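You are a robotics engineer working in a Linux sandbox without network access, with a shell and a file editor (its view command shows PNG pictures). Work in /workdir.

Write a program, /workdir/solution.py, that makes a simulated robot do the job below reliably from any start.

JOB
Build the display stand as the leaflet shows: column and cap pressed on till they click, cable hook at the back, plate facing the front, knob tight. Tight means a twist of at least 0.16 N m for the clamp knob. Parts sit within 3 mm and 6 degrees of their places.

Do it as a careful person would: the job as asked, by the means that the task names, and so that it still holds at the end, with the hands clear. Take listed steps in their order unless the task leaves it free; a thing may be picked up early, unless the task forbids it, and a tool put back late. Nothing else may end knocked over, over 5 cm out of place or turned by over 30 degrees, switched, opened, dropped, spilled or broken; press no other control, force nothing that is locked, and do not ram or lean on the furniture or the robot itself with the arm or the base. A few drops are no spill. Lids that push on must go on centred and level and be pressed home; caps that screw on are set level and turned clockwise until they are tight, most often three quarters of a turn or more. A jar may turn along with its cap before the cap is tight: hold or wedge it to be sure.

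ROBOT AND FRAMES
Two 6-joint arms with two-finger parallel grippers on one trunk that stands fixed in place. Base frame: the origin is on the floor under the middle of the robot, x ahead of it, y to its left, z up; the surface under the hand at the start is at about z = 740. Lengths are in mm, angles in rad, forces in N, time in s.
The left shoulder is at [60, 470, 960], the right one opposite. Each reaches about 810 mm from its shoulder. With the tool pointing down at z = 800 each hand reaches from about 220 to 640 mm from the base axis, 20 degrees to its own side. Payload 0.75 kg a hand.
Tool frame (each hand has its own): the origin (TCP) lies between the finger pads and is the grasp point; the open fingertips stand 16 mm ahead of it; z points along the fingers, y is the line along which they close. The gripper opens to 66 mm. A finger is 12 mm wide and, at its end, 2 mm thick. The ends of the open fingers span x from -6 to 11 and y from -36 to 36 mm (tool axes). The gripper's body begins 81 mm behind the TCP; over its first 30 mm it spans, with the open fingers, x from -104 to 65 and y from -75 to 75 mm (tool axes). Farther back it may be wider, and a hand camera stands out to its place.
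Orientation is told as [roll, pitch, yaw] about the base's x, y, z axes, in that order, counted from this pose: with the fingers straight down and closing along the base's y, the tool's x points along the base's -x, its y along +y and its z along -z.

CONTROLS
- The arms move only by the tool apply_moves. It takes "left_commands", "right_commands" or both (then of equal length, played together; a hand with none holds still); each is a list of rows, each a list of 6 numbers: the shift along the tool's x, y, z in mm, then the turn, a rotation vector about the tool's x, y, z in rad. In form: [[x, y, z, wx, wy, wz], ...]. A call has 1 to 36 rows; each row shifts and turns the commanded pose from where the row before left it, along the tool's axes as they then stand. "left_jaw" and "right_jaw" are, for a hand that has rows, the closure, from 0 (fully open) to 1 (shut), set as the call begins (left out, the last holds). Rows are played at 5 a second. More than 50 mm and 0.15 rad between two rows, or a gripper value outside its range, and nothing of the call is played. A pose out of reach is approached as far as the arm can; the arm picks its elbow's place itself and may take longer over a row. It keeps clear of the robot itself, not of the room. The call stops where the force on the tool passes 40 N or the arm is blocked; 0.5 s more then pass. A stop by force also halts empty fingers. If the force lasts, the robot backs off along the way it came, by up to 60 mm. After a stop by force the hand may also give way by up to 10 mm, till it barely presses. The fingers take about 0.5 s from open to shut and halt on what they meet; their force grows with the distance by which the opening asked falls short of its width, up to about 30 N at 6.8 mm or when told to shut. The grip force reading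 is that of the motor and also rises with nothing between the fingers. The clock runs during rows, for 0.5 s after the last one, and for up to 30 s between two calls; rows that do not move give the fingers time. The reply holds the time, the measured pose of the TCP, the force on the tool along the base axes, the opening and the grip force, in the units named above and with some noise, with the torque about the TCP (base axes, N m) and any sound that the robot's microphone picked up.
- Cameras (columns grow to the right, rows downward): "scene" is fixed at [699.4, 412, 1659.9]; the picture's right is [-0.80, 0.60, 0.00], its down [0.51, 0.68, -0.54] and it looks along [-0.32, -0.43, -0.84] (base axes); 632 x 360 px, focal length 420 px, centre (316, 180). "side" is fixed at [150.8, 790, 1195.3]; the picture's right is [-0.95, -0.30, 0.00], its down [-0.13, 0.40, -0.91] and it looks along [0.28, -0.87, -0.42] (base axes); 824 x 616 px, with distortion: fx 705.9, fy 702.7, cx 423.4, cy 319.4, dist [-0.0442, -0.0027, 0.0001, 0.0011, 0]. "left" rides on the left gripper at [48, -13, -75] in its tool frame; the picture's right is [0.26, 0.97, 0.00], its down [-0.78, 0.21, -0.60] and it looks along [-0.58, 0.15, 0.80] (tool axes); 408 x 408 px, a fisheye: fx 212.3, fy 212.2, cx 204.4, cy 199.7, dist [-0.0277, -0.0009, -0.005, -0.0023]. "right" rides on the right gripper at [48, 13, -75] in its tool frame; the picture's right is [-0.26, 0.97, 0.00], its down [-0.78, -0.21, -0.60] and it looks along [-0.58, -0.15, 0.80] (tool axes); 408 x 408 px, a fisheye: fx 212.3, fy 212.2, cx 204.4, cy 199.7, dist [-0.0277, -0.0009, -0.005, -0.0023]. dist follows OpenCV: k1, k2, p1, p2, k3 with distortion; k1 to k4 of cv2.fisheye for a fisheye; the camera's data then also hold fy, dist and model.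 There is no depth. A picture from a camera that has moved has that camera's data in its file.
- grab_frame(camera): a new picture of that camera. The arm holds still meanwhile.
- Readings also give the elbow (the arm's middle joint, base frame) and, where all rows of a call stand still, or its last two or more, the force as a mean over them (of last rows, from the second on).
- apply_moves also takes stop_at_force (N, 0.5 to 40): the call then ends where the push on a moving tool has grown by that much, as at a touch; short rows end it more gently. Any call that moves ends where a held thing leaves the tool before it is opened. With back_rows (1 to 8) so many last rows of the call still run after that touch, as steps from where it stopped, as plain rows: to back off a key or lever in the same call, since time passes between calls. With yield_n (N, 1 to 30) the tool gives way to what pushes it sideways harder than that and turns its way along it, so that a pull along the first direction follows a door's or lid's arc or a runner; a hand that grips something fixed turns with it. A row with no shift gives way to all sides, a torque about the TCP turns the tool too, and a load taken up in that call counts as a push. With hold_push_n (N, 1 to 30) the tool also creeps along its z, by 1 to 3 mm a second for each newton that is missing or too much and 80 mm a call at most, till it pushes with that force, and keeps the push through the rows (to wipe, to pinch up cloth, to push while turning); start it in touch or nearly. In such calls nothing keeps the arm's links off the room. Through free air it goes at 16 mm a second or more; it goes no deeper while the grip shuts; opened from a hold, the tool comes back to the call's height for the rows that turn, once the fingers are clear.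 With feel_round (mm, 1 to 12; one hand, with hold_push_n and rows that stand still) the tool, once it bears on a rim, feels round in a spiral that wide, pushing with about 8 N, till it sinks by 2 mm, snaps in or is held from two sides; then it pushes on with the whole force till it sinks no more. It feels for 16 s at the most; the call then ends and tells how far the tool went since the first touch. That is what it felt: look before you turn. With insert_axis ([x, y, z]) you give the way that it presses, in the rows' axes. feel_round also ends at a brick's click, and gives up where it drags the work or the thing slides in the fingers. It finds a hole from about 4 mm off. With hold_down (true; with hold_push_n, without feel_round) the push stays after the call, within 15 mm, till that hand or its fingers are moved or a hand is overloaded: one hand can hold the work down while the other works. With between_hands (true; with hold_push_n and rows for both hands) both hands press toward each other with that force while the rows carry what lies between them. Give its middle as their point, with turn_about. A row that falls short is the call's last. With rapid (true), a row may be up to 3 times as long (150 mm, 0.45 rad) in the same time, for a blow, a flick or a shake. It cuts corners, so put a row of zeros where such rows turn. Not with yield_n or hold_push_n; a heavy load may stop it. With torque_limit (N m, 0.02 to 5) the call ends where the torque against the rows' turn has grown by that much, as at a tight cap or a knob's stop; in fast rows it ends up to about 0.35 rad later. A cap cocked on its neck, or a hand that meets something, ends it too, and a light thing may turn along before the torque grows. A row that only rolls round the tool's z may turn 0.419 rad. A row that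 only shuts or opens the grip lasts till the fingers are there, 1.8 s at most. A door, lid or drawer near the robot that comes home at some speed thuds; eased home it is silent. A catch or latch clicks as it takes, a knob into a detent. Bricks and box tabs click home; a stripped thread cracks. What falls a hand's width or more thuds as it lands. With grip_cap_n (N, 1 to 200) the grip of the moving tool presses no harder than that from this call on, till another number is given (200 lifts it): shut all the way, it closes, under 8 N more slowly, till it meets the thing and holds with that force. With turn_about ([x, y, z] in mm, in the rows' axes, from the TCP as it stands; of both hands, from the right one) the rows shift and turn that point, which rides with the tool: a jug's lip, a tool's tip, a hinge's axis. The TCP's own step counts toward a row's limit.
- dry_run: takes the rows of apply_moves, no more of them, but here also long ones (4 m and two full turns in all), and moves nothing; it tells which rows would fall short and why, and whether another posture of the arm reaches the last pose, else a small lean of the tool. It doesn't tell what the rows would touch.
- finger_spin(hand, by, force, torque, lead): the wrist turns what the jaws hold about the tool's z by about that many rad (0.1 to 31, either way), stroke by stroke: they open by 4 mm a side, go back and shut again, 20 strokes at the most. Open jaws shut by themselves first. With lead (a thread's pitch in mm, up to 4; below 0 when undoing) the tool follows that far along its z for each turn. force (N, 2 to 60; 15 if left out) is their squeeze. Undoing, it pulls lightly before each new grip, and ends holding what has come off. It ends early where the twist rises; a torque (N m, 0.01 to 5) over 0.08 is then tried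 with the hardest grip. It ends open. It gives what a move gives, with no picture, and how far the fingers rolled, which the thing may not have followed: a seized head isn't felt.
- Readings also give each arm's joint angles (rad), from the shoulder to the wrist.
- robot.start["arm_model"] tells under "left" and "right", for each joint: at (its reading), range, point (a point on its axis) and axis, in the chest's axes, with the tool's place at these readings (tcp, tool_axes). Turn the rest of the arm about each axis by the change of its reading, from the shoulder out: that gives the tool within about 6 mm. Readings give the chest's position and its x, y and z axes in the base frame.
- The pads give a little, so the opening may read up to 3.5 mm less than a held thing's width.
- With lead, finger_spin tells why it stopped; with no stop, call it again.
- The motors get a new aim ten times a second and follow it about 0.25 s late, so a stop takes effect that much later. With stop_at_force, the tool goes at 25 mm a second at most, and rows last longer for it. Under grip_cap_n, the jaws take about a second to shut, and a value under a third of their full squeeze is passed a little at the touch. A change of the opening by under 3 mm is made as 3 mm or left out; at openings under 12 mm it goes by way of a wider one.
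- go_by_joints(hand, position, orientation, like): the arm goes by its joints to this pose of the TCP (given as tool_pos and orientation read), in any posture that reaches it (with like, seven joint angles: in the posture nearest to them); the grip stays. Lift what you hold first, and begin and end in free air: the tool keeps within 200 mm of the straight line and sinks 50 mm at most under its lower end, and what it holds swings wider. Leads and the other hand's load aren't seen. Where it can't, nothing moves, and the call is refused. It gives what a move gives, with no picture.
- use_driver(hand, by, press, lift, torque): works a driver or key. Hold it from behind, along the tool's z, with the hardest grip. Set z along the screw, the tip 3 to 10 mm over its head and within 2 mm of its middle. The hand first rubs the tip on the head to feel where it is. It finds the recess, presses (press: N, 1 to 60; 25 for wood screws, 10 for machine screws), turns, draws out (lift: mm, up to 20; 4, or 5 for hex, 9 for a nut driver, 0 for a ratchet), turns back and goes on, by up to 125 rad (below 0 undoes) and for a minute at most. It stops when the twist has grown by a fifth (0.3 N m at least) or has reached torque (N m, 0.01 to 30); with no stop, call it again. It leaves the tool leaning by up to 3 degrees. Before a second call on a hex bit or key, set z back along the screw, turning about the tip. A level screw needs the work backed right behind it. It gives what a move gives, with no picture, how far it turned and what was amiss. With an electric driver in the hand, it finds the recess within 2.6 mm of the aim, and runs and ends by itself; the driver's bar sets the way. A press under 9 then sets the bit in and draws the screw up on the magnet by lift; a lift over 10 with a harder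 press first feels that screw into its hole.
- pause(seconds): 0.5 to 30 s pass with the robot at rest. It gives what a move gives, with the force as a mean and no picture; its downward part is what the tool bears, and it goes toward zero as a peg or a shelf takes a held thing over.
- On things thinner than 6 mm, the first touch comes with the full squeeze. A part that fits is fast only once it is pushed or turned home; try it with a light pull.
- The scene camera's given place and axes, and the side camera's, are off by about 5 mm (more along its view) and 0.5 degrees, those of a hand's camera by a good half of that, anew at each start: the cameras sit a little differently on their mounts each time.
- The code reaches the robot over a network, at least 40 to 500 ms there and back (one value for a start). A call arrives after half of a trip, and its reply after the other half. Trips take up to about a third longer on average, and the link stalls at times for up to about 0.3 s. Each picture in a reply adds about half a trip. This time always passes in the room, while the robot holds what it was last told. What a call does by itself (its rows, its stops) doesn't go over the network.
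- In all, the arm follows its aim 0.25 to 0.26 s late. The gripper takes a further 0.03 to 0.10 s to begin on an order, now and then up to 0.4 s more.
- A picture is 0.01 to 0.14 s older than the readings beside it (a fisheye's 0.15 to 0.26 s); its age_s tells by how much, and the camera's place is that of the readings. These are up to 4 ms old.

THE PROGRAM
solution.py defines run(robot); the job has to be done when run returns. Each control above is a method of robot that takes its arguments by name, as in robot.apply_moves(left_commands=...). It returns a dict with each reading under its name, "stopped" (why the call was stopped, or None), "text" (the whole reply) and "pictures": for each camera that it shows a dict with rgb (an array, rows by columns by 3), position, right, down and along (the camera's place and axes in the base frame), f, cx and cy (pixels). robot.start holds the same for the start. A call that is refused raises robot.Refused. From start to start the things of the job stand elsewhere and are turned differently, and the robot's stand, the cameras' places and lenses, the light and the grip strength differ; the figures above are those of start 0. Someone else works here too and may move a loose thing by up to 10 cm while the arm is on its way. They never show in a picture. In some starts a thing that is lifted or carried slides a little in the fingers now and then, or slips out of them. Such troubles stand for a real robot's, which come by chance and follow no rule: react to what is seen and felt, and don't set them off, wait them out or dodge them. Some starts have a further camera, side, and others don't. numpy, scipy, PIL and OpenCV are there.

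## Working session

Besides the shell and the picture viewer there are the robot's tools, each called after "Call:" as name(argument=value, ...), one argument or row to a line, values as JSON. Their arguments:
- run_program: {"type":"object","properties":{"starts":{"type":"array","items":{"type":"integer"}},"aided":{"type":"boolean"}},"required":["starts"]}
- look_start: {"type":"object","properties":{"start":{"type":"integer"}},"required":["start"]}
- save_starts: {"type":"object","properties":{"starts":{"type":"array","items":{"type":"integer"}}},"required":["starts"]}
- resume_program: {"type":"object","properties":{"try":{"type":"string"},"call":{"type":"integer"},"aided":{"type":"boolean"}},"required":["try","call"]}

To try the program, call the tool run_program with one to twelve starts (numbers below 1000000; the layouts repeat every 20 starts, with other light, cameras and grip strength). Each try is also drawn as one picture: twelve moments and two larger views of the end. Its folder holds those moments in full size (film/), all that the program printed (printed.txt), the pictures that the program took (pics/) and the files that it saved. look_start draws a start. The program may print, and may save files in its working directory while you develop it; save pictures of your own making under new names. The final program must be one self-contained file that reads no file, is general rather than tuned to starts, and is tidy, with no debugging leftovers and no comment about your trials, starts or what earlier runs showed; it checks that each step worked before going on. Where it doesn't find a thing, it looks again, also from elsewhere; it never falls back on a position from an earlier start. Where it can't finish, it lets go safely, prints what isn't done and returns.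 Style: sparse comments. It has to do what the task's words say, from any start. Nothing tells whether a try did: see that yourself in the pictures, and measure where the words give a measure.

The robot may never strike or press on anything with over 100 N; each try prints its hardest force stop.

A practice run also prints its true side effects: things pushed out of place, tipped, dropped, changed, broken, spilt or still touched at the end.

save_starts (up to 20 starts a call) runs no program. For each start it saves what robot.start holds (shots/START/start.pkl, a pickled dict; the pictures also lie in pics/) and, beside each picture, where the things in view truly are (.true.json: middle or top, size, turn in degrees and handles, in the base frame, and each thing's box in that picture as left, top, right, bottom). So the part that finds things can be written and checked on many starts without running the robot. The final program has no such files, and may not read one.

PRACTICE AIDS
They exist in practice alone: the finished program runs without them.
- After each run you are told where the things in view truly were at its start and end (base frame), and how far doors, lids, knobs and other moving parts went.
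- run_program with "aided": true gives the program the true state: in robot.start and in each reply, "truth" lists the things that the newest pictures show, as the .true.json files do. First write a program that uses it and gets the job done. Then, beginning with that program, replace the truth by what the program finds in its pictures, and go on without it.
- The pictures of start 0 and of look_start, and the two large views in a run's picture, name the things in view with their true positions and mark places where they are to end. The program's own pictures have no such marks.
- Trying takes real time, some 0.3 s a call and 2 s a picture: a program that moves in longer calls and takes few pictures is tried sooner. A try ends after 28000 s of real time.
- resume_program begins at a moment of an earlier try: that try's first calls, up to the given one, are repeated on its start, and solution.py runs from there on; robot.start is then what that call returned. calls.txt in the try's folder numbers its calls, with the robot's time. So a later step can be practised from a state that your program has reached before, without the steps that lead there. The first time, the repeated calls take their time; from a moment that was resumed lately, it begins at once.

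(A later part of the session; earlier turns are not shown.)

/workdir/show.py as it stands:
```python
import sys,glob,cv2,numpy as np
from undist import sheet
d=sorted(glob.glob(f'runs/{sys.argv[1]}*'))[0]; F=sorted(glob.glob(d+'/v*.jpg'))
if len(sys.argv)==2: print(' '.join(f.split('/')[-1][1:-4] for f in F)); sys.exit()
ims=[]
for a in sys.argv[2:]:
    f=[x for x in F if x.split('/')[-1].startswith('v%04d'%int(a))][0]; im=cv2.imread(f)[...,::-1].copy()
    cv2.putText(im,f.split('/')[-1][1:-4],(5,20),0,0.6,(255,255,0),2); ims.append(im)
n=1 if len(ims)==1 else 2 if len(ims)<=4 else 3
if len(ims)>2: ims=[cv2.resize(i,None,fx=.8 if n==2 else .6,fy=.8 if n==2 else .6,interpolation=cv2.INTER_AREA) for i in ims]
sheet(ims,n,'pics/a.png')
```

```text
[452]     refit foot 0.87 moved [0.0 -0.0 0.2 -0.1 0.0 0.0]
[453]         learn r short [-2. -7.  8.  2.  3. -1.] side [-0.6  1.  -1.   0.2  1.   0.2] bias [  3. -23.  -3.  -0.  -3.   3.] lag [ 7. 13.  8.  3.  2.  4.]
[454]     refit foot 0.87 moved [0.2 0.3 -0.0 0.0 -0.0 0.0]
[455]         learn r short [-1.  5. -7. -2. -2. -2.] side [-1.  1. -1.  1.  1. -1.] bias [  2. -20.  -8.  -1.  -4.   2.] lag [ 7. 13.  9.  3.  2.  4.]
[456]         learn r short [ 0.  8. -8.  1.  2.  2.] side [-1.  1. -1. -0.  1. -1.] bias [  2. -16. -11.  -1.  -3.   3.] lag [ 7. 13.  9.  3.  2.  4.]
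[457]         learn r short [ 1. -9.  9. -1. -1. -3.] side [ 1.  1. -1. -0. -1.  1.] bias [  2. -20.  -8.  -1.  -4.   3.] lag [ 7. 13.  8.  3.  2.  4.]
[458]         learn r short [ 0. -5. -1. -1.  9. -2.] side [ 1.  -1.   1.  -0.  -0.7  1. ] bias [  2. -22.  -8.  -1.  -4.   3.] lag [ 7. 14.  8.  3.  2.  4.]
[458]     settle 2.1 in 3 calls [1.1 -1.1 3.0 0.1 -0.2 0.3]
[459]     grip 0 -> 30.0
[460]    >> stopped in row 18 (right hand): the torque grew by the amount asked; the commanded pose is now the measured one
[460]     roll 4.50 to -0.25 twist -0.21 w 28.5 stopped in row 18 (right hand): the torque grew by the amount asked; the commanded pose is now the measured one
[462]     roll 0.05 to -0.22 twist 0.08 w 28.5 None
[463]     roll 0.03 to -0.20 twist 0.32 w 28.5 None
[464]     roll 0.03 to -0.17 twist 0.38 w 28.5 None
[464]     twist_home True -0.17 twist 0.38
[466]     grip 42 -> 42.5
[466]     withdraw right
[467] == knob real 4059 sim 1005
[469]         learn r short [-1.  5. -2.  3.  3. -4.] side [-1. -1.  1.  1. -1. -1.] bias [  1. -17. -10.   0.  -2.   1.] lag [ 7. 14.  8.  3.  2.  4.]
[470]     refit foot 0.80 moved [-0.1 -0.0 -0.0 0.1 -0.0 -0.1]
[470]     seen on post knob 1.00 (70.4,-0.0,65.4 y-0.0 t0.5) true[334.0, -38.0, 938.0] y-136 t3 mine[337. -42. 938.]
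[471]         learn r short [-6.  6.  2.  6.  2. -6.] side [-1. -1.  1.  1. -1. -1.] bias [ -4. -13.  -8.   3.  -1.  -2.] lag [ 7. 14.  8.  3.  2.  4.]
[472]     refit foot 0.78 moved [-0.1 -0.1 -0.1 0.0 -0.1 0.0]
[472]     seen on post plate 1.00 (70.0,-0.1,39.2 y-1.7 t2.1) true[317.0, -37.0, 915.0] y-182 t4 mine[320. -41. 915.]
The knob is on.
[473]         learn r short [ 4. 10. -6. -2.  7.  1.] side [-1. -1.  1. -1.  1.  1.] bias [ -1.  -4. -13.   2.   4.  -2.] lag [ 7. 14.  8.  3.  2.  4.]
[473] end real 4112

start 132: the program ran to its end; ended at 954 s after 405 calls; force stops 0; side effects: none; picture: runs/033_start132/film.png
truly, at the start (base frame, mm): display stand foot middle [442.0, -23.0, 776.0], turned 84.0 degrees; column boot middle [529.0, 149.0, 758.0], turned 85.0 degrees; cable clip middle [410.0, 167.0, 755.0], turned 95.0 degrees; height spacer middle [446.0, 293.0, 763.0], turned 68.0 degrees; height spacer middle [307.0, 326.0, 757.0], turned 50.0 degrees; stand arm middle [345.0, -428.0, 779.0], turned 63.0 degrees; swivel washer middle [535.0, -325.0, 758.0], turned -90.0 degrees; mounting plate middle [512.0, -230.0, 799.0], turned -90.0 degrees; stand column middle [540.0, 230.0, 848.0], turned -90.0 degrees; clamp knob middle [455.0, -325.0, 756.0], turned -90.0 degrees; column cap middle [337.0, 156.0, 757.0], turned 6.0 degrees; cream parts board middle [445.0, -40.0, 774.0], turned -90.0 degrees; display stand leaflet middle [711.0, 8.0, 873.0], turned -89.0 degrees
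truly, at the end (base frame, mm): display stand foot middle [370.0, -40.0, 776.0], turned 95.0 degrees; column boot middle [315.0, -45.0, 772.0], turned 6.0 degrees; cable clip middle [301.0, -46.0, 789.0], turned 96.0 degrees; height spacer middle [315.0, -44.0, 848.0], turned 6.0 degrees; height spacer middle [316.0, -45.0, 813.0], turned -84.0 degrees; stand arm middle [346.0, -42.0, 905.0], turned 96.0 degrees; swivel washer middle [386.0, -38.0, 902.0], turned -115.0 degrees; mounting plate middle [404.0, -37.0, 916.0], turned 95.0 degrees; stand column middle [316.0, -45.0, 862.0], turned -174.0 degrees; clamp knob middle [387.0, -38.0, 939.0], turned -54.0 degrees; column cap middle [316.0, -45.0, 963.0], turned 6.0 degrees; cream parts board middle [445.0, -40.0, 774.0], turned -90.0 degrees; orange cloth middle [654.0, 427.0, 766.0], its own corners [[540.0, 469.0, 741.0], [680.0, 443.0, 741.0], [796.0, 349.0, 741.0], [598.0, 468.0, 800.0]], 19% lying open
wist -0.04 w 40.6 None
[381]         learn r short [ 0. -2. -4.  3.  3.  4.] side [ 0.7  1.   1.  -0.4  1.  -1. ] bias [  1. -20. -15.  -2.   0.   5.] lag [ 6. 16.  8.  3.  2.  4.]
[381]     settle 1.3 in 1 calls [0.3 0.6 2.2 -0.2 0.0 -0.2]
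[382]     grip 0 -> 28.5
[383]     roll 4.50 to 2.08 twist 0.09 w 28.5 None
[384]     grip 40 -> 39.7
[385]     roll -4.48 to -2.38 twist -0.02 w 39.7 None
[386]         learn r short [ 2. -1. -0. -1.  4.  3.] side [-1.  -1.   0.6  1.   1.  -1. ] bias [  2. -20. -15.  -2.   1.   5.] lag [ 6. 16.  8.  3.  2.  4.]
[386]     settle 1.0 in 1 calls [0.9 -0.0 0.6 0.2 0.1 -0.1]
[387]     grip 0 -> 30.1
[388]     roll 4.50 to 2.08 twist 0.1 w 29.8 None
[389]     grip 40 -> 39.7
[390]     roll -4.48 to -2.38 twist -0.05 w 39.7 None
[391]         learn r short [  1.   1. -15.  -2.   4.   2.] side [ 0.1  0.7  1.   0.7  1.  -1. ] bias [  2. -20. -20.  -2.   2.   5.] lag [ 6. 16.  8.  3.  2.  4.]
[392]         learn r short [-0.  3.  2.  2.  2. -1.] side [-0.   1.  -1.  -0.   1.  -0.3] bias [  2. -19. -20.  -2.   2.   5.] lag [ 6. 16.  8.  3.  2.  4.]
[392]     settle 1.3 in 2 calls [0.7 -0.4 -2.1 -0.1 -0.1 -0.1]
[393]     grip 0 -> 30.7
[394]    >> stopped in row 16 (right hand): the torque grew by the amount asked; the commanded pose is now the measured one
[394]     roll 4.50 to -0.53 twist -0.24 w 30.7 stopped in row 16 (right hand): the torque grew by the amount asked; the commanded pose is now the measured one
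[396]     roll 0.05 to -0.50 twist 0.38 w 30.7 None
[396]     twist_home True -0.50 twist 0.38
[398]     grip 45 -> 45.0
[398]     withdraw right
[399] == knob real 3145 sim 932
[401]         learn r short [-1.  4.  7.  4.  1. -2.] side [ 0.1 -1.   1.  -1.  -1.   1. ] bias [  2. -16. -13.  -0.   3.   4.] lag [ 6. 16.  8.  3.  2.  4.]
[402]     refit foot 0.83 moved [0.1 -0.0 0.1 -0.0 0.1 -0.0]
[402]     seen on post knob 1.00 (70.0,-0.2,66.8 y-0.0 t0.1) true[387.0, -38.0, 939.0] y-144 t2 mine[386. -43. 940.]
[403]         learn r short [-4. -7.  3.  4. -3. -8.] side [-1.   1.  -1.   1.  -0.8 -1. ] bias [ -2. -21. -11.   2.   3.  -0.] lag [ 6. 16.  8.  3.  2.  4.]
[404]     refit foot 0.82 moved [-0.1 0.1 -0.1 0.0 -0.0 0.2]
[404]     seen on post plate 1.00 (70.0,-0.0,39.2 y-0.2 t1.4) true[404.0, -37.0, 916.0] y5 t3 mine[404. -41. 915.]
The knob is on.
[405]         learn r short [-1. 20. -2. -0. -2. -4.] side [-1. -1.  1. -1.  1.  1.] bias [ -3.  -5. -12.   2.   1.  -2.] lag [ 6. 15.  8.  3.  2.  4.]
[405] end real 3203

start 135: the program ran to its end; ended at 978 s after 424 calls; force stops 0; side effects: none; picture: runs/033_start135/film.png
truly, at the start (base frame, mm): display stand foot middle [445.0, -40.0, 776.0], turned -90.0 degrees; column boot middle [557.0, 134.0, 758.0], turned 38.0 degrees; cable clip middle [455.0, 202.0, 755.0], turned 110.0 degrees; height spacer middle [319.0, 328.0, 757.0], turned -60.0 degrees; height spacer middle [413.0, 302.0, 762.0], turned 28.0 degrees; stand arm middle [343.0, -321.0, 787.0], turned 173.0 degrees; swivel washer middle [535.0, -325.0, 758.0], turned -90.0 degrees; mounting plate middle [512.0, -230.0, 799.0], turned -90.0 degrees; stand column middle [540.0, 230.0, 848.0], turned -90.0 degrees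; clamp knob middle [438.0, -303.0, 756.0], turned -18.0 degrees; column cap middle [345.0, 130.0, 757.0], turned -90.0 degrees; cream parts board middle [445.0, -40.0, 774.0], turned -90.0 degrees; display stand leaflet middle [717.0, -31.0, 873.0], turned -90.0 degrees
truly, at the end (base frame, mm): display stand foot middle [386.0, -27.0, 776.0], turned -83.0 degrees; column boot middle [441.0, -20.0, 772.0], turned 7.0 degrees; cable clip middle [455.0, -19.0, 789.0], turned -83.0 degrees; height spacer middle [441.0, -20.0, 813.0], turned 7.0 degrees; height spacer middle [441.0, -20.0, 848.0], turned -173.0 degrees; stand arm middle [411.0, -24.0, 905.0], turned -83.0 degrees; swivel washer middle [371.0, -29.0, 902.0], turned -55.0 degrees; mounting plate middle [353.0, -31.0, 916.0], turned -85.0 degrees; stand column middle [441.0, -20.0, 862.0], turned -173.0 degrees; clamp knob middle [369.0, -29.0, 939.0], turned 41.0 degrees; column cap middle [441.0, -20.0, 963.0], turned -83.0 degrees; cream parts board middle [445.0, -40.0, 774.0], turned -90.0 degrees
-0.1 0.1 0.8]
[396]     grip 0 -> 30.6
[397]     roll 4.50 to 2.10 twist 0.07 w 30.6 None
[398]     grip 40 -> 40.7
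[399]     roll -4.50 to -2.38 twist -0.03 w 40.7 None
[400]         learn r short [ 1. -0.  0. -1. -1. -8.] side [ 1. -1.  1.  1. -1. -1.] bias [ 1. -4.  5. -2. -2.  0.] lag [ 6. 14.  6.  3.  2.  4.]
[400]     settle 0.3 in 1 calls [-0.0 0.3 0.1 -0.0 -0.1 0.5]
[401]     grip 0 -> 28.8
[402]     roll 4.50 to 2.09 twist 0.08 w 28.5 None
[403]     grip 40 -> 39.6
[404]     roll -4.49 to -2.37 twist -0.05 w 39.6 None
[405]         learn r short [ 0. -1. -4. -1.  2. -5.] side [-0.4  1.  -1.   1.  -1.  -1. ] bias [ 1. -4.  4. -3. -2. -1.] lag [ 6. 14.  6.  3.  2.  4.]
[405]     settle 1.1 in 1 calls [-0.5 0.2 1.8 -0.1 -0.2 0.3]
[406]     grip 0 -> 29.9
[407]     roll 4.50 to 2.10 twist 0.09 w 29.4 None
[408]     grip 40 -> 39.6
[409]     roll -4.50 to -2.38 twist -0.03 w 39.6 None
[410]         learn r short [ 0. -2.  2.  0. -3. -7.] side [ 0. -1.  1.  1. -1. -1.] bias [ 1. -5.  5. -3. -2. -2.] lag [ 6. 14.  6.  3.  2.  4.]
[410]     settle 0.2 in 1 calls [0.0 0.1 0.4 -0.1 -0.1 0.4]
[411]     grip 0 -> 30.8
[412]    >> stopped in row 15 (right hand): the torque grew by the amount asked; the commanded pose is now the measured one
[412]     roll 4.50 to -0.63 twist -0.24 w 30.8 stopped in row 15 (right hand): the torque grew by the amount asked; the commanded pose is now the measured one
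[414]     roll 0.05 to -0.61 twist 0.22 w 30.8 None
[415]     roll 0.03 to -0.58 twist 0.37 w 30.8 None
[415]     twist_home True -0.58 twist 0.37
[417]     grip 45 -> 44.9
[417]     withdraw right
[418] == knob real 3647 sim 960
[420]         learn r short [ -0. -13. -14.   0.  -1.   5.] side [-1. -1.  1.  1. -1.  1.] bias [  1. -17.  -8.  -3.  -3.   1.] lag [ 6. 14.  6.  3.  2.  4.]
[421]     refit foot 0.81 moved [-0.1 0.2 -0.1 0.0 -0.0 -0.1]
[421]     seen on post knob 1.00 (70.1,0.0,65.4 y0.0 t0.3) true[369.0, -29.0, 939.0] y-49 t2 mine[372. -27. 939.]
[422]         learn r short [ 1.  3. -4.  2.  5. -0.] side [-1. -1.  1.  1. -1. -1.] bias [  2. -14. -11.  -1.   0.   1.] lag [ 6. 14.  6.  3.  2.  4.]
[423]     refit foot 0.84 moved [-0.0 -0.2 -0.1 0.0 -0.0 0.1]
[423]     seen on post plate 1.00 (69.8,0.0,39.1 y-2.7 t2.1) true[353.0, -31.0, 916.0] y-175 t3 mine[355. -28. 916.]
The knob is on.
[424]         learn r short [-2. 16.  0.  3. -2. -4.] side [-1. -1.  1. -1.  1.  1.] bias [  0.  -1. -11.   0.  -1.  -1.] lag [ 6. 14.  6.  3.  2.  4.]
[424] end real 3686

start 136: the program ran to its end; ended at 836 s after 381 calls; force stops 0; side effects: none; picture: runs/033_start136/film.png
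truly, at the start (base frame, mm): display stand foot middle [451.0, -25.0, 776.0], turned 171.0 degrees; column boot middle [535.0, 130.0, 758.0], turned -90.0 degrees; cable clip middle [439.0, 130.0, 755.0], turned -90.0 degrees; height spacer middle [284.0, 261.0, 764.0], turned 54.0 degrees; height spacer middle [396.0, 219.0, 765.0], turned -74.0 degrees; stand arm middle [363.0, -250.0, 787.0], turned 172.0 degrees; swivel washer middle [535.0, -325.0, 758.0], turned -90.0 degrees; mounting plate middle [512.0, -230.0, 799.0], turned -90.0 degrees; stand column middle [540.0, 230.0, 848.0], turned -90.0 degrees; clamp knob middle [471.0, -342.0, 756.0], turned 149.0 degrees; column cap middle [345.0, 130.0, 757.0], turned -90.0 degrees; cream parts board middle [445.0, -40.0, 774.0], turned -90.0 degrees; display stand leaflet middle [715.0, -40.0, 873.0], turned -90.0 degrees
truly, at the end (base frame, mm): display stand foot middle [402.0, -57.0, 776.0], turned 145.0 degrees; column boot middle [371.0, -103.0, 772.0], turned -125.0 degrees; cable clip middle [363.0, -114.0, 789.0], turned 145.0 degrees; height spacer middle [370.0, -102.0, 848.0], turned 145.0 degrees; height spacer middle [370.0, -102.0, 813.0], turned -125.0 degrees; stand arm middle [388.0, -78.0, 905.0], turned 145.0 degrees; swivel washer middle [411.0, -45.0, 902.0], turned 179.0 degrees; mounting plate middle [422.0, -30.0, 916.0], turned 142.0 degrees; stand column middle [371.0, -102.0, 862.0], turned -125.0 degrees; clamp knob middle [412.0, -43.0, 939.0], turned 160.0 degrees; column cap middle [371.0, -102.0, 963.0], turned -125.0 degrees; cream parts board middle [445.0, -40.0, 774.0], turned -90.0 degrees; orange cloth middle [654.0, 427.0, 766.0], its own corners [[540.0, 469.0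, 741.0], [680.0, 443.0, 741.0], [796.0, 349.0, 741.0], [598.0, 468.0, 800.0]], 19% lying open
o -2.37 twist -0.01 w 40.0 None
[357]         learn r short [-0.  1. -2.  4. -1.  1.] side [-1.   0.2  1.   1.  -1.  -1. ] bias [ -1. -18.  20.   3.  -8.   1.] lag [ 6. 15.  6.  3.  1.  3.]
[357]     settle 0.8 in 1 calls [0.0 0.8 0.2 -0.2 0.1 -0.1]
[358]     grip 0 -> 31.0
[359]     roll 4.50 to 2.08 twist 0.06 w 30.7 None
[360]     grip 40 -> 39.7
[361]     roll -4.48 to -2.38 twist -0.03 w 39.7 None
[362]         learn r short [ 1. -2.  1.  1.  3.  2.] side [ 0.8  1.   1.   1.  -1.  -1. ] bias [ -1. -19.  20.   3.  -8.   1.] lag [ 6. 15.  6.  3.  1.  3.]
[362]     settle 1.0 in 1 calls [1.0 -0.1 0.6 0.1 0.1 -0.0]
[363]     grip 0 -> 29.6
[364]     roll 4.50 to 2.09 twist 0.08 w 29.0 None
[365]     grip 40 -> 40.0
[366]     roll -4.49 to -2.37 twist -0.05 w 40.0 None
[367]         learn r short [ 0.  4.  1. -1. -4.  1.] side [ 0.5 -1.   1.   1.  -1.  -1. ] bias [ -1. -17.  20.   3.  -8.   1.] lag [ 6. 15.  6.  3.  1.  3.]
[367]     settle 1.3 in 1 calls [-0.4 0.4 -2.4 0.1 -0.0 -0.0]
[368]     grip 0 -> 29.6
[369]    >> stopped in row 15 (right hand): the torque grew by the amount asked; the commanded pose is now the measured one
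[369]     roll 4.50 to -0.66 twist -0.14 w 29.0 stopped in row 15 (right hand): the torque grew by the amount asked; the commanded pose is now the measured one
[371]     roll 0.05 to -0.64 twist 0.39 w 29.0 None
[371]     twist_home True -0.64 twist 0.39
[373]     grip 43 -> 42.9
[373]     withdraw right
[374] == knob real 3272 sim 812
[376]         learn r short [  2.   2. -20.  -3.   3.  -0.] side [-1. -1.  1.  1. -1.  1.] bias [  1. -16.   2.   1.  -6.   1.] lag [ 6. 15.  6.  3.  1.  3.]
[377]     refit foot 0.88 moved [-0.0 0.3 0.1 0.0 0.0 -0.1]
[377]     seen on post knob 1.00 (70.0,-0.2,66.8 y0.0 t0.2) true[412.0, -43.0, 939.0] y70 t2 mine[407. -46. 940.]
[378]         learn r short [  1.  17. -13.  -1.   9.   5.] side [-1. -1.  1. -1.  1.  1.] bias [ 2. -1. -9.  0. -0.  4.] lag [ 6. 15.  6.  3.  1.  3.]
[379]         learn l short [-14.  -8.  -3.   5.  -5.  -6.] side [ 1.  1. -1. -1. -1. -1.] bias [  4.   6. -15. -12.  14.  13.] lag [ 4. 15.  6.  3.  2.  3.]
[380]     refit foot 0.88 moved [-0.1 0.1 -0.1 0.0 -0.0 -0.1]
[380]     seen on post plate 1.00 (69.9,0.1,40.3 y-2.6 t1.6) true[422.0, -30.0, 916.0] y52 t3 mine[418. -32. 917.]
The knob is on.
[381]         learn l short [ 15.   7.  -1. -12.   8.  16.] side [-1. -1.  1.  1.  1.  1.] bias [ 18.  12. -16. -19.  19.  22.] lag [ 3. 14.  6.  3.  2.  3.]
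[381] end real 3332

start 138: the program ran to its end; ended at 982 s after 407 calls; force stops 0; side effects: none; picture: runs/033_start138/film.png
truly, at the start (base frame, mm): display stand foot middle [445.0, -40.0, 776.0], turned -90.0 degrees; column boot middle [307.0, 196.0, 758.0], turned -164.0 degrees; cable clip middle [418.0, 157.0, 755.0], turned -1.0 degrees; height spacer middle [290.0, 287.0, 762.0], turned -4.0 degrees; height spacer middle [427.0, 346.0, 757.0], turned 120.0 degrees; stand arm middle [313.0, -276.0, 787.0], turned -117.0 degrees; swivel washer middle [535.0, -325.0, 758.0], turned -90.0 degrees; mounting plate middle [512.0, -230.0, 799.0], turned -90.0 degrees; stand column middle [557.0, 237.0, 766.0], turned 5.0 degrees; clamp knob middle [455.0, -325.0, 756.0], turned -90.0 degrees; column cap middle [345.0, 130.0, 757.0], turned -90.0 degrees; cream parts board middle [445.0, -40.0, 774.0], turned -90.0 degrees
truly, at the end (base frame, mm): display stand foot middle [390.0, -31.0, 776.0], turned -84.0 degrees; column boot middle [445.0, -26.0, 772.0], turned -85.0 degrees; cable clip middle [459.0, -25.0, 789.0], turned -85.0 degrees; height spacer middle [445.0, -26.0, 848.0], turned 7.0 degrees; height spacer middle [445.0, -26.0, 813.0], turned 5.0 degrees; stand arm middle [415.0, -28.0, 905.0], turned -85.0 degrees; swivel washer middle [374.0, -32.0, 902.0], turned 98.0 degrees; mounting plate middle [356.0, -34.0, 916.0], turned -84.0 degrees; stand column middle [445.0, -26.0, 862.0], turned 5.0 degrees; clamp knob middle [373.0, -32.0, 939.0], turned -34.0 degrees; column cap middle [445.0, -26.0, 963.0], turned -174.0 degrees; cream parts board middle [445.0, -40.0, 774.0], turned -90.0 degrees
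 w 30.7 None
[378]     grip 40 -> 39.7
[379]     roll -4.48 to -2.38 twist -0.03 w 39.7 None
[380]         learn r short [-1. -1.  1.  3.  5.  1.] side [-1. -1.  1.  1. -1. -1.] bias [ -1. -15. -19.  -4.   4.  -4.] lag [ 5. 15. 11.  3.  2.  3.]
[380]     settle 1.2 in 1 calls [0.7 -0.8 0.2 0.1 0.3 -0.1]
[381]     grip 0 -> 29.9
[382]     roll 4.50 to 2.09 twist 0.13 w 29.0 None
[383]     grip 40 -> 40.0
[384]     roll -4.49 to -2.38 twist -0.03 w 40.0 None
[385]         learn r short [ 0. -0.  2.  3.  0. -0.] side [ 0.5 -0.1  1.   1.  -1.  -1. ] bias [ -1. -15. -18.  -4.   4.  -4.] lag [ 5. 15. 11.  3.  2.  3.]
[385]     settle 0.9 in 1 calls [0.8 0.2 -0.4 -0.1 0.2 0.0]
[386]     grip 0 -> 29.3
[387]     roll 4.50 to 2.09 twist 0.06 w 28.7 None
[388]     grip 40 -> 39.7
[389]     roll -4.49 to -2.38 twist -0.02 w 39.7 None
[389]     settle 1.4 in 0 calls [1.0 -0.2 -1.9 0.1 0.2 1.0]
[390]     grip 0 -> 30.4
[391]     roll 4.50 to 2.10 twist 0.1 w 30.2 None
[392]     grip 40 -> 40.3
[393]     roll -4.50 to -2.38 twist -0.07 w 40.3 None
[393]     settle 1.4 in 0 calls [-0.3 -0.3 -2.7 -0.1 0.2 1.1]
[394]     grip 0 -> 30.4
[395]    >> stopped in row 16 (right hand): the torque grew by the amount asked; the commanded pose is now the measured one
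[395]     roll 4.50 to -0.44 twist -0.15 w 28.7 stopped in row 16 (right hand): the torque grew by the amount asked; the commanded pose is now the measured one
[397]     roll 0.05 to -0.42 twist 0.33 w 28.7 None
[398]     roll 0.03 to -0.39 twist 0.37 w 28.7 None
[398]     twist_home True -0.39 twist 0.37
[400]     grip 43 -> 42.6
[400]     withdraw right
[401] == knob real 3497 sim 964
[403]         learn r short [-0. -2.  8.  2.  0.  6.] side [ 1. -1.  1. -1. -1.  1.] bias [ -1. -18. -12.  -2.   4.  -1.] lag [ 5. 15. 11.  3.  2.  4.]
[404]     refit foot 0.81 moved [0.0 0.2 -0.1 0.0 -0.0 -0.0]
[404]     seen on post knob 1.00 (70.1,0.0,65.4 y0.0 t0.6) true[373.0, -32.0, 939.0] y-124 t2 mine[372. -31. 939.]
[405]         learn r short [-2.  3. -0. -0. -6. -2.] side [ 1. -1.  1. -1. -1.  1.] bias [ -3. -15. -12.  -2.   1.  -2.] lag [ 5. 15. 11.  3.  2.  4.]
[406]     refit foot 0.84 moved [-0.4 -0.0 -0.0 -0.0 -0.0 0.1]
[406]     seen on post plate 1.00 (70.1,-0.1,40.4 y-0.1 t1.9) true[356.0, -34.0, 916.0] y-174 t3 mine[355. -32. 917.]
The knob is on.
[407]         learn r short [ 0. 12. -0.  3. -0. -2.] side [-1. -1.  1.  1.  1. -1.] bias [ -3.  -5. -12.  -1.   0.  -3.] lag [ 5. 15. 11.  3.  2.  4.]
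[407] end real 3543

start 139: the program ran to its end; ended at 1519 s after 637 calls; force stops 0; side effects: ms knob on the floor; picture: runs/033_start139/film.png
truly, at the start (base frame, mm): display stand foot middle [535.0, -99.0, 776.0], turned -88.0 degrees; column boot middle [646.0, 57.0, 758.0], turned -171.0 degrees; cable clip middle [512.0, 49.0, 755.0], turned 81.0 degrees; height spacer middle [538.0, 290.0, 757.0], turned -99.0 degrees; height spacer middle [397.0, 206.0, 765.0], turned 105.0 degrees; stand arm middle [435.0, -320.0, 787.0], turned 177.0 degrees; swivel washer middle [635.0, -380.0, 758.0], turned -88.0 degrees; mounting plate middle [609.0, -286.0, 799.0], turned -88.0 degrees; stand column middle [619.0, 175.0, 848.0], turned -88.0 degrees; clamp knob middle [555.0, -383.0, 756.0], turned -88.0 degrees; column cap middle [428.0, 67.0, 757.0], turned -88.0 degrees; cream parts board middle [535.0, -99.0, 774.0], turned -88.0 degrees
truly, at the end (base frame, mm): display stand foot middle [469.0, -77.0, 776.0], turned -65.0 degrees; column boot middle [518.0, -53.0, 772.0], turned -154.0 degrees; cable clip middle [531.0, -47.0, 789.0], turned -64.0 degrees; height spacer middle [519.0, -53.0, 848.0], turned -64.0 degrees; height spacer middle [519.0, -53.0, 813.0], turned -154.0 degrees; stand arm middle [491.0, -66.0, 905.0], turned -65.0 degrees; swivel washer middle [454.0, -83.0, 902.0], turned -121.0 degrees; mounting plate middle [439.0, -93.0, 916.0], turned -56.0 degrees; stand column middle [518.0, -53.0, 862.0], turned -155.0 degrees; clamp knob middle [36.0, 163.0, 38.0], turned -48.0 degrees; column cap middle [518.0, -53.0, 963.0], turned -65.0 degrees; cream parts board middle [534.0, -99.0, 774.0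], turned -88.0 degrees; display stand leaflet middle [813.0, -88.0, 873.0], turned -90.0 degrees
 1.] bias [ -0. -21.  -3.   3.  -4.  -0.] lag [5. 9. 6. 2. 2. 4.]
[618]     anchor True
[619]         learn l short [ 2.  4. -6. -2.  5. -1.] side [ 1. -1.  1. -1. -1. -1.] bias [  1. -17.  -8.   2.  -1.  -1.] lag [5. 9. 6. 2. 2. 4.]
[620]     anchor True
[621]         learn l short [-6.  7.  4. -4.  3.  4.] side [-0.1 -1.   1.   1.  -1.   1. ] bias [  1. -11.  -5.  -0.   1.   1.] lag [5. 9. 6. 2. 2. 4.]
[622]     anchor True
[623]         learn l short [-1.  5. -3.  2.  2. -1.] side [ 1. -1.  1. -1. -1.  1.] bias [ 1. -7. -7.  1.  2.  1.] lag [5. 9. 6. 2. 2. 4.]
[624]         learn r short [ -5. -14.  15.   4. -15.  -6.] side [ 1.   1.  -1.  -1.   0.7 -1. ] bias [  8.  -3.   6. -10.  11.   8.] lag [3. 7. 4. 2. 2. 5.]
[625]     anchor True
[626]         learn r short [-3. -2. -5. -2. -9. -5.] side [-1.  1. -1. -1.  1.  1.] bias [  5.  -4.   1. -11.   4.   5.] lag [3. 7. 4. 2. 2. 5.]
[627]     anchor True
[628]         learn r short [ 4.  4. -2.  3. -0.  7.] side [ 1. -1.  1.  1. -1. -1.] bias [ 9. -1. -0. -9.  4.  9.] lag [3. 7. 4. 2. 2. 5.]
[629]     anchor True
[630]         learn r short [-2.  6. -5. -0.  1.  7.] side [-1. -1.  1.  1.  1.  1.] bias [ 6.  4. -5. -9.  5. 13.] lag [3. 7. 4. 2. 2. 5.]
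[631]     anchor True
[631]   find ['knob'] 21 views; missing ['knob']
[631]   find ['knob'] 21 views; missing ['knob']
[631]   find ['knob'] 21 views; missing ['knob']
[631] == knob real 5085 sim 1495
[631]   seek knob
[631] == knob real 5085 sim 1495
[632]         learn r short [  1.   4.  -7.   3.  -4. -10.] side [ 1.  1. -1. -1. -1. -1.] bias [  7.   7. -11.  -8.   2.   8.] lag [3. 7. 4. 2. 2. 5.]
[633]     refit foot 0.86 moved [0.0 -0.0 -0.0 0.0 -0.0 0.1]
[633]     seen on post knob 0.00 (70.0,0.0,65.4 y0.0 t0.0) true[36.0, 163.0, 38.0] y-137 t90 mine[454. -87. 939.]
[634]         learn r short [ -7.  -3.   9.   5. -10.  -8.] side [-1.  1. -1.  1.  1. -1.] bias [ 1.  5. -3. -5. -5.  3.] lag [3. 7. 4. 2. 2. 5.]
[635]     refit foot 0.77 moved [0.0 -0.2 0.0 0.0 0.0 0.2]
[635]     seen on post knob 0.00 (70.0,0.0,65.4 y0.0 t0.0) true[36.0, 163.0, 38.0] y-137 t90 mine[454. -87. 939.]
[636]         learn r short [ 4. -6. -3.  2.  7. -1.] side [ 1. -1.  1. -1. -1.  1.] bias [ 4. -0. -5. -4. -0.  3.] lag [3. 8. 4. 2. 2. 5.]
[637]     refit foot 0.85 moved [-0.0 0.2 0.0 -0.0 -0.0 -0.1]
[637]     seen on post knob 0.00 (70.0,0.0,65.4 y0.0 t0.0) true[36.0, 163.0, 38.0] y-138 t90 mine[454. -87. 939.]
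Trouble: the knob is not on its post.
STOPPED: too many troubles

start 134: the program ran to its end; ended at 1689 s after 682 calls; force stops 0; side effects: none; picture: runs/033_start134/film.png
truly, at the start (base frame, mm): display stand foot middle [545.0, -40.0, 776.0], turned -90.0 degrees; column boot middle [630.0, 162.0, 758.0], turned 74.0 degrees; cable clip middle [395.0, 20.0, 755.0], turned 123.0 degrees; height spacer middle [547.0, 239.0, 765.0], turned 77.0 degrees; height spacer middle [449.0, 356.0, 757.0], turned 137.0 degrees; stand arm middle [459.0, -249.0, 787.0], turned -56.0 degrees; swivel washer middle [635.0, -325.0, 758.0], turned -90.0 degrees; mounting plate middle [612.0, -230.0, 799.0], turned -90.0 degrees; stand column middle [677.0, 296.0, 764.0], turned 72.0 degrees; clamp knob middle [555.0, -325.0, 756.0], turned -90.0 degrees; column cap middle [448.0, 160.0, 757.0], turned 167.0 degrees; cream parts board middle [545.0, -40.0, 774.0], turned -90.0 degrees
truly, at the end (base frame, mm): display stand foot middle [478.0, -106.0, 776.0], turned -138.0 degrees; column boot middle [515.0, -147.0, 772.0], turned -49.0 degrees; cable clip middle [524.0, -157.0, 789.0], turned -138.0 degrees; height spacer middle [515.0, -147.0, 848.0], turned 42.0 degrees; height spacer middle [515.0, -147.0, 813.0], turned 132.0 degrees; stand arm middle [495.0, -124.0, 905.0], turned -138.0 degrees; swivel washer middle [468.0, -94.0, 902.0], turned -47.0 degrees; mounting plate middle [456.0, -80.0, 916.0], turned -140.0 degrees; stand column middle [514.0, -147.0, 862.0], turned 132.0 degrees; clamp knob middle [467.0, -93.0, 939.0], turned -35.0 degrees; column cap middle [514.0, -147.0, 963.0], turned 131.0 degrees
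arn r short [ -3.   9. -20.   2.   9.  -4.] side [-0.9  1.  -1.   0.7  1.  -1. ] bias [  2. -24. -11.  -1.  -1.  -1.] lag [ 5. 16.  7.  5.  3.  5.]
[662]         learn r short [-2.  1. 13. -1. -4. -2.] side [-1.  1. -1. -0.  1. -1.] bias [ -0. -24.  -4.  -1.  -3.  -2.] lag [ 5. 16.  6.  5.  3.  5.]
[663]         learn r short [-3. -7.  1.  2. -2. -0.] side [-1. -1.  1. -0. -1. -1.] bias [ -2. -27.  -4.  -1.  -3.  -2.] lag [ 5. 17.  7.  5.  3.  5.]
[664]         learn r short [  2.   5. -10.   2.   6.   1.] side [-1.  1. -1. -0.  1. -1.] bias [ -1. -26.  -8.  -1.  -2.  -2.] lag [ 5. 17.  7.  5.  3.  5.]
[664]     settle 1.5 in 3 calls [0.4 1.3 0.3 -0.2 0.2 -0.1]
[665]     grip 0 -> 29.4
[666]    >> stopped in row 15 (right hand): the torque grew by the amount asked; the commanded pose is now the measured one
[666]     roll 4.50 to -0.60 twist -0.06 w 29.0 stopped in row 15 (right hand): the torque grew by the amount asked; the commanded pose is now the measured one
[668]     roll 0.05 to -0.58 twist 0.34 w 29.0 None
[669]     roll 0.03 to -0.55 twist 0.33 w 29.0 None
[670]     roll 0.03 to -0.52 twist 0.32 w 29.0 None
[671]     roll 0.03 to -0.50 twist 0.47 w 29.0 None
[671]     twist_home True -0.50 twist 0.47
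[673]     grip 43 -> 43.0
[673]     withdraw right
[674] == knob real 5942 sim 1657
[676]         learn r short [ 0.  8. -1.  4.  6.  3.] side [ 1. -1.  1. -1. -1.  1.] bias [ -1. -19.  -9.   2.   2.  -0.] lag [ 5. 17.  7.  5.  3.  5.]
[677]     refit foot 0.86 moved [0.1 -0.3 -0.1 0.0 -0.0 -0.1]
[677]     seen on post knob 1.00 (70.1,0.1,65.3 y-0.0 t0.2) true[467.0, -93.0, 939.0] y-125 t2 mine[466. -93. 938.]
[678]         learn r short [-3. -1. -1. -7. -6. -0.] side [ 0.7  1.   1.  -1.  -1.   1. ] bias [ -1. -20. -10.  -3.  -2.  -0.] lag [ 5. 17.  7.  5.  3.  5.]
[679]     refit foot 0.81 moved [0.0 -0.2 -0.0 -0.0 -0.0 0.1]
[679]     seen on post plate 0.00 (69.9,0.2,39.2 y-1.8 t1.6) true[456.0, -80.0, 916.0] y-230 t3 mine[455. -79. 916.]
[680]         learn r short [-0. -7.  0. -3.  2. -3.] side [-1.   1.  -1.   0.5 -1.   1. ] bias [ -1. -26. -10.  -3.  -0.  -2.] lag [ 5. 17.  7.  5.  3.  5.]
[681]     refit foot 0.84 moved [-0.2 0.1 -0.0 -0.0 -0.0 0.0]
[681]     seen on post plate 1.00 (70.2,0.2,40.4 y-1.9 t2.1) true[456.0, -80.0, 916.0] y-230 t3 mine[455. -79. 917.]
The knob is on.
[682]         learn r short [-1. 20.  3.  2.  3.  1.] side [-1. -1.  1.  1. -1. -1.] bias [-2. -9. -7. -1.  2. -2.] lag [ 5. 16.  7.  5.  3.  5.]
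[682] end real 6025
```

```bash
cd /workdir; grep -n -E "Trouble" runs/033_start*/printed.txt | cut -c10-140; grep -v -E " learn |anchor" runs/033_start139/printed.txt | sed -n '/The cap is on/,$p' | head -90 | cut -c1-170
```

```text
start122/printed.txt:69:Trouble: the column is not where it was.
start122/printed.txt:77:Trouble: the column is not where it was.
start122/printed.txt:422:Trouble: the cap has shifted.
start122/printed.txt:427:Trouble: the cap is not where it was.
start124/printed.txt:174:Trouble: the spacer is not where it was.
start126/printed.txt:253:Trouble: the arm slipped out of the fingers.
start127/printed.txt:238:Trouble: the spacer is not where it was.
start127/printed.txt:315:Trouble: the spacer slipped out of the fingers.
start127/printed.txt:329:Trouble: the spacer is not on its post.
start130/printed.txt:202:Trouble: the spacer is not where it was.
start130/printed.txt:375:Trouble: the washer has shifted in the fingers.
start130/printed.txt:396:Trouble: the washer has shifted in the fingers.
start130/printed.txt:429:Trouble: the washer is not on its post.
start132/printed.txt:249:Trouble: the arm slipped out of the fingers.
start132/printed.txt:264:Trouble: the arm is not on its post.
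start132/printed.txt:297:Trouble: the arm is not where it was.
start134/printed.txt:662:Trouble: the cap does not go onto its place.
start135/printed.txt:345:Trouble: the plate slipped out of the fingers.
start135/printed.txt:445:Trouble: the cap has shifted in the fingers.
start136/printed.txt:340:Trouble: the washer is not where it was.
start138/printed.txt:263:Trouble: the spacer slipped out of the fingers.
start138/printed.txt:277:Trouble: the spacer is not on its post.
start139/printed.txt:255:Trouble: the spacer slipped out of the fingers.
start139/printed.txt:269:Trouble: the spacer is not on its post.
start139/printed.txt:390:Trouble: the arm slipped out of the fingers.
start139/printed.txt:403:Trouble: the arm is not on its post.
start139/printed.txt:491:Trouble: the washer has shifted in the fingers.
start139/printed.txt:628:Trouble: the knob is not on its post.
start139/printed.txt:695:Trouble: the knob is not on its post.
start139/printed.txt:762:Trouble: the knob is not on its post.
start139/printed.txt:819:Trouble: the knob is not on its post.
start139/printed.txt:885:Trouble: the knob is not on its post.
The cap is on.
[413] == knob real 3306 sim 954
[413]   reach right knob at (553.0,-388.9,747.9 y-163.9 t0.0) tilt 0 q [ 0.17  0.76  1.4  -0.    0.97 -0.11] true[555.0, -383.0, 756.0] y-178 t0 mine[ 553. -389.  756.]
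[416]     refit knob 0.63 moved [-0.3 -0.2 0.1 -0.0 0.0 0.0]
[418]     refit knob 0.57 moved [0.1 0.1 0.0 -0.0 -0.0 -0.0]
[418]     settle 1.0 in 0 calls [0.2 -0.3 1.9 -0.1 0.1 -0.2]
[419]     settle 1.5 in 0 calls [1.0 0.1 2.0 -0.0 0.4 -0.1]
[420]     grip 0 -> 29.4
[422]     refit knob 0.77 moved [0.7 -0.1 -0.0 0.0 -0.8 0.4]
[422]   picked width 29.4 off [-0.6 0.0 -1.9 0.0 0.4 -0.2]
[422] == knob real 3348 sim 970
[422]   install knob right low 0 entry 14 tilt 2
[424]     refit knob 0.65 moved [0.1 -0.1 0.2 -0.1 0.2 0.2]
[424]     refit foot 0.88 moved [0.1 0.1 0.0 -0.0 -0.0 -0.0]
[424]      on seat [2.3 3.3 26.5 -0.0 -0.3 0.3]
[426]     settle 0.8 in 2 calls [0.4 -0.1 1.3 0.1 0.1 -0.2]
[427]     feel
[428]    >> the right tool went since the first touch: [-1.5, -2.5, -5.4]
[428]    >> stopped in row 2 (right hand): it sank and bears again, or is held from two sides; the commanded pose is now the measured one
[429]     refit knob 0.73 moved [-0.2 -0.1 0.2 -0.0 -0.7 0.2]
[429]      on seat [0.7 0.6 7.8 -0.4 1.2 0.5]
[431]    >> heard: thud
[431]     grip 43 -> 43.0
[431]     withdraw right
[432] == knob real 3476 sim 998
[434]     refit foot 0.80 moved [-0.2 -0.2 -0.0 0.0 0.0 0.0]
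[434]     seen on post knob 0.00 (70.0,0.0,65.4 y0.0 t0.0) true[36.0, 163.0, 38.0] y-49 t90 mine[453. -87. 939.]
[436]     refit foot 0.86 moved [-0.0 0.1 -0.0 -0.0 -0.0 -0.0]
[436]     seen on post knob 0.00 (70.0,0.0,65.4 y0.0 t0.0) true[36.0, 163.0, 38.0] y-49 t90 mine[454. -88. 939.]
[438]     refit foot 0.83 moved [-0.1 -0.2 0.0 0.0 0.0 0.1]
[438]     seen on post knob 0.00 (70.0,0.0,65.4 y0.0 t0.0) true[36.0, 163.0, 38.0] y-49 t90 mine[454. -87. 939.]
Trouble: the knob is not on its post.
[438] == knob real 3526 sim 1011
[438]   seek knob
[463]   find ['knob'] 12 views; missing ['knob']
[463]   find ['knob'] 12 views; missing ['knob']
[463]   find ['knob'] 12 views; missing ['knob']
[484]   find ['knob'] 22 views; missing ['knob']
[484]   find ['knob'] 22 views; missing ['knob']
[484]   find ['knob'] 22 views; missing ['knob']
[484] == knob real 3854 sim 1112
[484]   seek knob
[484] == knob real 3854 sim 1112
[486]     refit foot 0.86 moved [-0.1 0.3 0.0 0.0 -0.0 -0.1]
[486]     seen on post knob 0.00 (70.0,0.0,65.4 y0.0 t0.0) true[36.0, 163.0, 38.0] y-50 t90 mine[454. -87. 939.]
[488]     refit foot 0.81 moved [0.1 -0.2 -0.0 0.0 0.0 0.1]
[488]     seen on post knob 0.00 (70.0,0.0,65.4 y0.0 t0.0) true[36.0, 163.0, 38.0] y-50 t90 mine[454. -87. 938.]
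[490]     refit foot 0.86 moved [0.1 0.2 -0.0 -0.0 -0.0 -0.1]
[490]     seen on post knob 0.00 (70.0,0.0,65.4 y0.0 t0.0) true[36.0, 163.0, 38.0] y-50 t90 mine[454. -87. 939.]
Trouble: the knob is not on its post.
[490] == knob real 3946 sim 1137
[490]   seek knob
[515]   find ['knob'] 12 views; missing ['knob']
[515]   find ['knob'] 12 views; missing ['knob']
[515]   find ['knob'] 12 views; missing ['knob']
[536]   find ['knob'] 22 views; missing ['knob']
[536]   find ['knob'] 22 views; missing ['knob']
[536]   find ['knob'] 22 views; missing ['knob']
[536] == knob real 4287 sim 1240
[536]   seek knob
[536] == knob real 4287 sim 1240
[538]     refit foot 0.82 moved [-0.4 -0.0 0.0 0.0 -0.0 -0.0]
[538]     seen on post knob 0.00 (70.0,0.0,65.4 y0.0 t0.0) true[36.0, 163.0, 38.0] y-59 t90 mine[454. -87. 939.]
[540]     refit foot 0.88 moved [0.3 -0.2 0.0 -0.0 0.0 0.2]
[540]     seen on post knob 0.00 (70.0,0.0,65.4 y0.0 t0.0) true[36.0, 163.0, 38.0] y-61 t90 mine[454. -88. 939.]
[542]     refit foot 0.83 moved [-0.1 -0.0 -0.0 0.0 0.0 -0.1]
[542]     seen on post knob 0.00 (70.0,0.0,65.4 y0.0 t0.0) true[36.0, 163.0, 38.0] y-63 t90 mine[454. -87. 939.]
Trouble: the knob is not on its post.
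[542] == knob real 4364 sim 1270
[542]   seek knob
[560]   find ['knob'] 8 views; missing ['knob']
[560]   find ['knob'] 8 views; missing ['knob']
[560]   find ['knob'] 8 views; missing ['knob']
[578]   find ['knob'] 16 views; missing ['knob']
[578]   find ['knob'] 16 views; missing ['knob']
[578]   find ['knob'] 16 views; missing ['knob']
[578] == knob real 4649 sim 1364
[578]   seek knob
[578] == knob real 4649 sim 1364
[580]     refit foot 0.86 moved [-0.2 0.1 0.0 -0.0 -0.0 -0.1]
[580]     seen on post knob 0.00 (70.0,0.0,65.4 y0.0 t0.0) true[36.0, 163.0, 38.0] y-118 t90 mine[454. -87. 939.]
[582]     refit foot 0.77 moved [0.1 0.0 -0.0 0.0 0.0 0.0]
[582]     seen on post knob 0.00 (70.0,0.0,65.4 y0.0 t0.0) true[36.0, 163.0, 38.0] y-120 t90 mine[454. -87. 938.]
[584]     refit foot 0.87 moved [0.2 0.1 -0.0 -0.0 -0.0 -0.1]
[584]     seen on post knob 0.00 (70.0,0.0,65.4 y0.0 t0.0) true[36.0, 163.0, 38.0] y-122 t90 mine[454. -87. 939.]
Trouble: the knob is not on its post.
[584] == knob real 4732 sim 1390
[584]   seek knob
[608]   find ['knob'] 11 views; missing ['knob']
[608]   find ['knob'] 11 views; missing ['knob']
```

```bash
cd /workdir; for d in runs/03[23]_start*; do echo "$d $(grep -v -E ' learn |anchor' $d/printed.txt | sed -n '/install knob/,/withdraw/p' | grep -E 'on seat|feel|first touch|thud' | sed 's/^\[[0-9]*\] *//; s/on seat//; s/>> the [a-z]* tool went since the first touch//' | tr '\n' ' ' | cut -c1-200)"; done; sed -n '425,434p' runs/033_start139/calls.txt | cut -c1-400; python3 show.py 033_start139 424 429
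```

```text
runs/032_start100  [4.1 1.2 28.7 1.1 -0.2 -2.9]  [0.6 0.1 7.6 -0.0 0.1 0.2] 
runs/032_start101  [0.4 8.5 32.0 1.1 0.8 -1.2]  [-1.5 1.3 22.7 0.2 0.5 -0.4]  [0.1 0.2 9.5 -0.2 1.2 -0.1] 
runs/032_start103  [0.4 0.7 27.8 0.8 0.2 -0.8]  [-0.7 -0.8 7.5 0.1 -0.3 -0.1] 
runs/032_start105  [0.5 2.3 27.0 0.9 0.4 -0.3] feel : [-0.6, -0.8, -0.2]  [-0.0 -0.1 8.2 -0.2 1.1 0.7] 
runs/032_start108  [-3.9 -2.6 24.3 -0.2 -0.3 -0.1]  [0.6 -1.5 7.7 0.1 -0.2 0.3] 
runs/032_start109  [4.6 3.7 27.2 1.0 -0.3 -0.1]  [4.0 1.1 19.6 0.4 -0.8 -0.4]  [-1.1 1.0 7.7 0.3 -0.5 0.0] 
runs/032_start113  [0.4 2.5 27.7 0.1 -0.3 -0.7]  [0.0 -0.2 8.3 0.6 -0.7 0.1] 
runs/032_start114  [2.6 0.8 26.9 0.8 -4.1 -0.2] feel : [-1.2, 1.2, -5.3]  [-0.3 -1.3 7.2 0.8 -0.4 0.1] 
runs/032_start116 
runs/032_start117  [0.7 -0.1 24.7 -0.2 -0.3 -0.4]  [0.6 0.3 8.0 0.1 -0.0 -0.2] 
runs/032_start119  [-0.4 -0.4 23.4 -0.1 -0.1 0.4]  [1.0 -0.3 10.2 -0.0 0.0 0.2] feel : [-2.3, -0.1, -0.3]  [1.5 -0.8 8.9 -0.0 0.5 0.5] 
runs/032_start79  [1.6 -1.1 30.5 0.5 -0.1 -0.2] feel : [-1.4, -0.9, -5.2]  [0.1 -0.1 8.3 0.3 0.7 -0.1] 
runs/033_start122  [0.9 0.4 26.4 -0.4 -0.7 -0.2]  [1.1 -0.4 8.5 0.2 -0.2 0.2] 
runs/033_start124  [-3.6 3.5 30.9 0.7 0.7 -1.0]  [-1.1 0.2 20.5 0.5 0.4 -0.4]  [-0.6 -1.0 7.6 0.1 -0.0 0.2] 
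runs/033_start126  [-0.5 -1.0 28.2 0.2 0.2 0.5]  [1.4 0.5 7.6 -0.1 0.1 0.4] 
runs/033_start127  [-0.9 -0.1 29.1 0.3 -0.0 -0.4]  [0.9 -0.2 8.4 0.5 -0.0 0.1] 
runs/033_start130  [-0.8 5.6 28.6 1.2 0.7 -0.4]  [0.4 1.6 21.4 1.1 0.2 -0.0]  [0.4 -0.1 8.8 0.5 0.3 -0.1] 
runs/033_start131  [-1.5 5.4 28.8 1.0 -0.2 -0.8]  [-0.8 0.3 21.5 0.3 0.0 -0.2] feel : [-1.2, -0.5, -5.3]  [1.0 -0.5 8.1 0.8 0.8 0.1] 
runs/033_start132  [3.8 0.4 26.7 -0.2 -0.5 0.3]  [-0.6 0.7 8.2 0.2 -0.6 0.3] 
runs/033_start134  [-1.9 -0.9 26.4 0.7 0.0 0.3]  [-0.0 -1.2 7.3 0.6 -0.1 0.4] 
runs/033_start135  [1.4 5.4 32.4 0.8 0.3 -1.0]  [-0.3 1.8 31.5 0.2 -0.4 -0.7] feel : [-1.6, -1.5, -5.4]  [1.3 -0.8 7.7 0.3 0.5 0.1] 
runs/033_start136  [-1.6 1.5 28.0 0.5 0.5 -0.5]  [0.3 -0.2 8.4 0.1 -0.2 -0.0] 
runs/033_start138  [1.1 1.2 29.0 0.1 -0.2 -0.1]  [0.5 -0.8 8.8 0.2 -0.3 -0.2] 
runs/033_start139  [2.3 3.3 26.5 -0.0 -0.3 0.3] feel : [-1.5, -2.5, -5.4]  [0.7 0.6 7.8 -0.4 1.2 0.5] >> heard: thud 
425 981.2 s apply_moves
426 982.6 s apply_moves
427 984.6 s apply_moves
428 989.8 s apply_moves
429 990.0 s grab_frame
430 993.0 s apply_moves
431 994.9 s apply_moves
432 997.8 s apply_moves
433 1000.9 s apply_moves
434 1001.1 s grab_frame
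```

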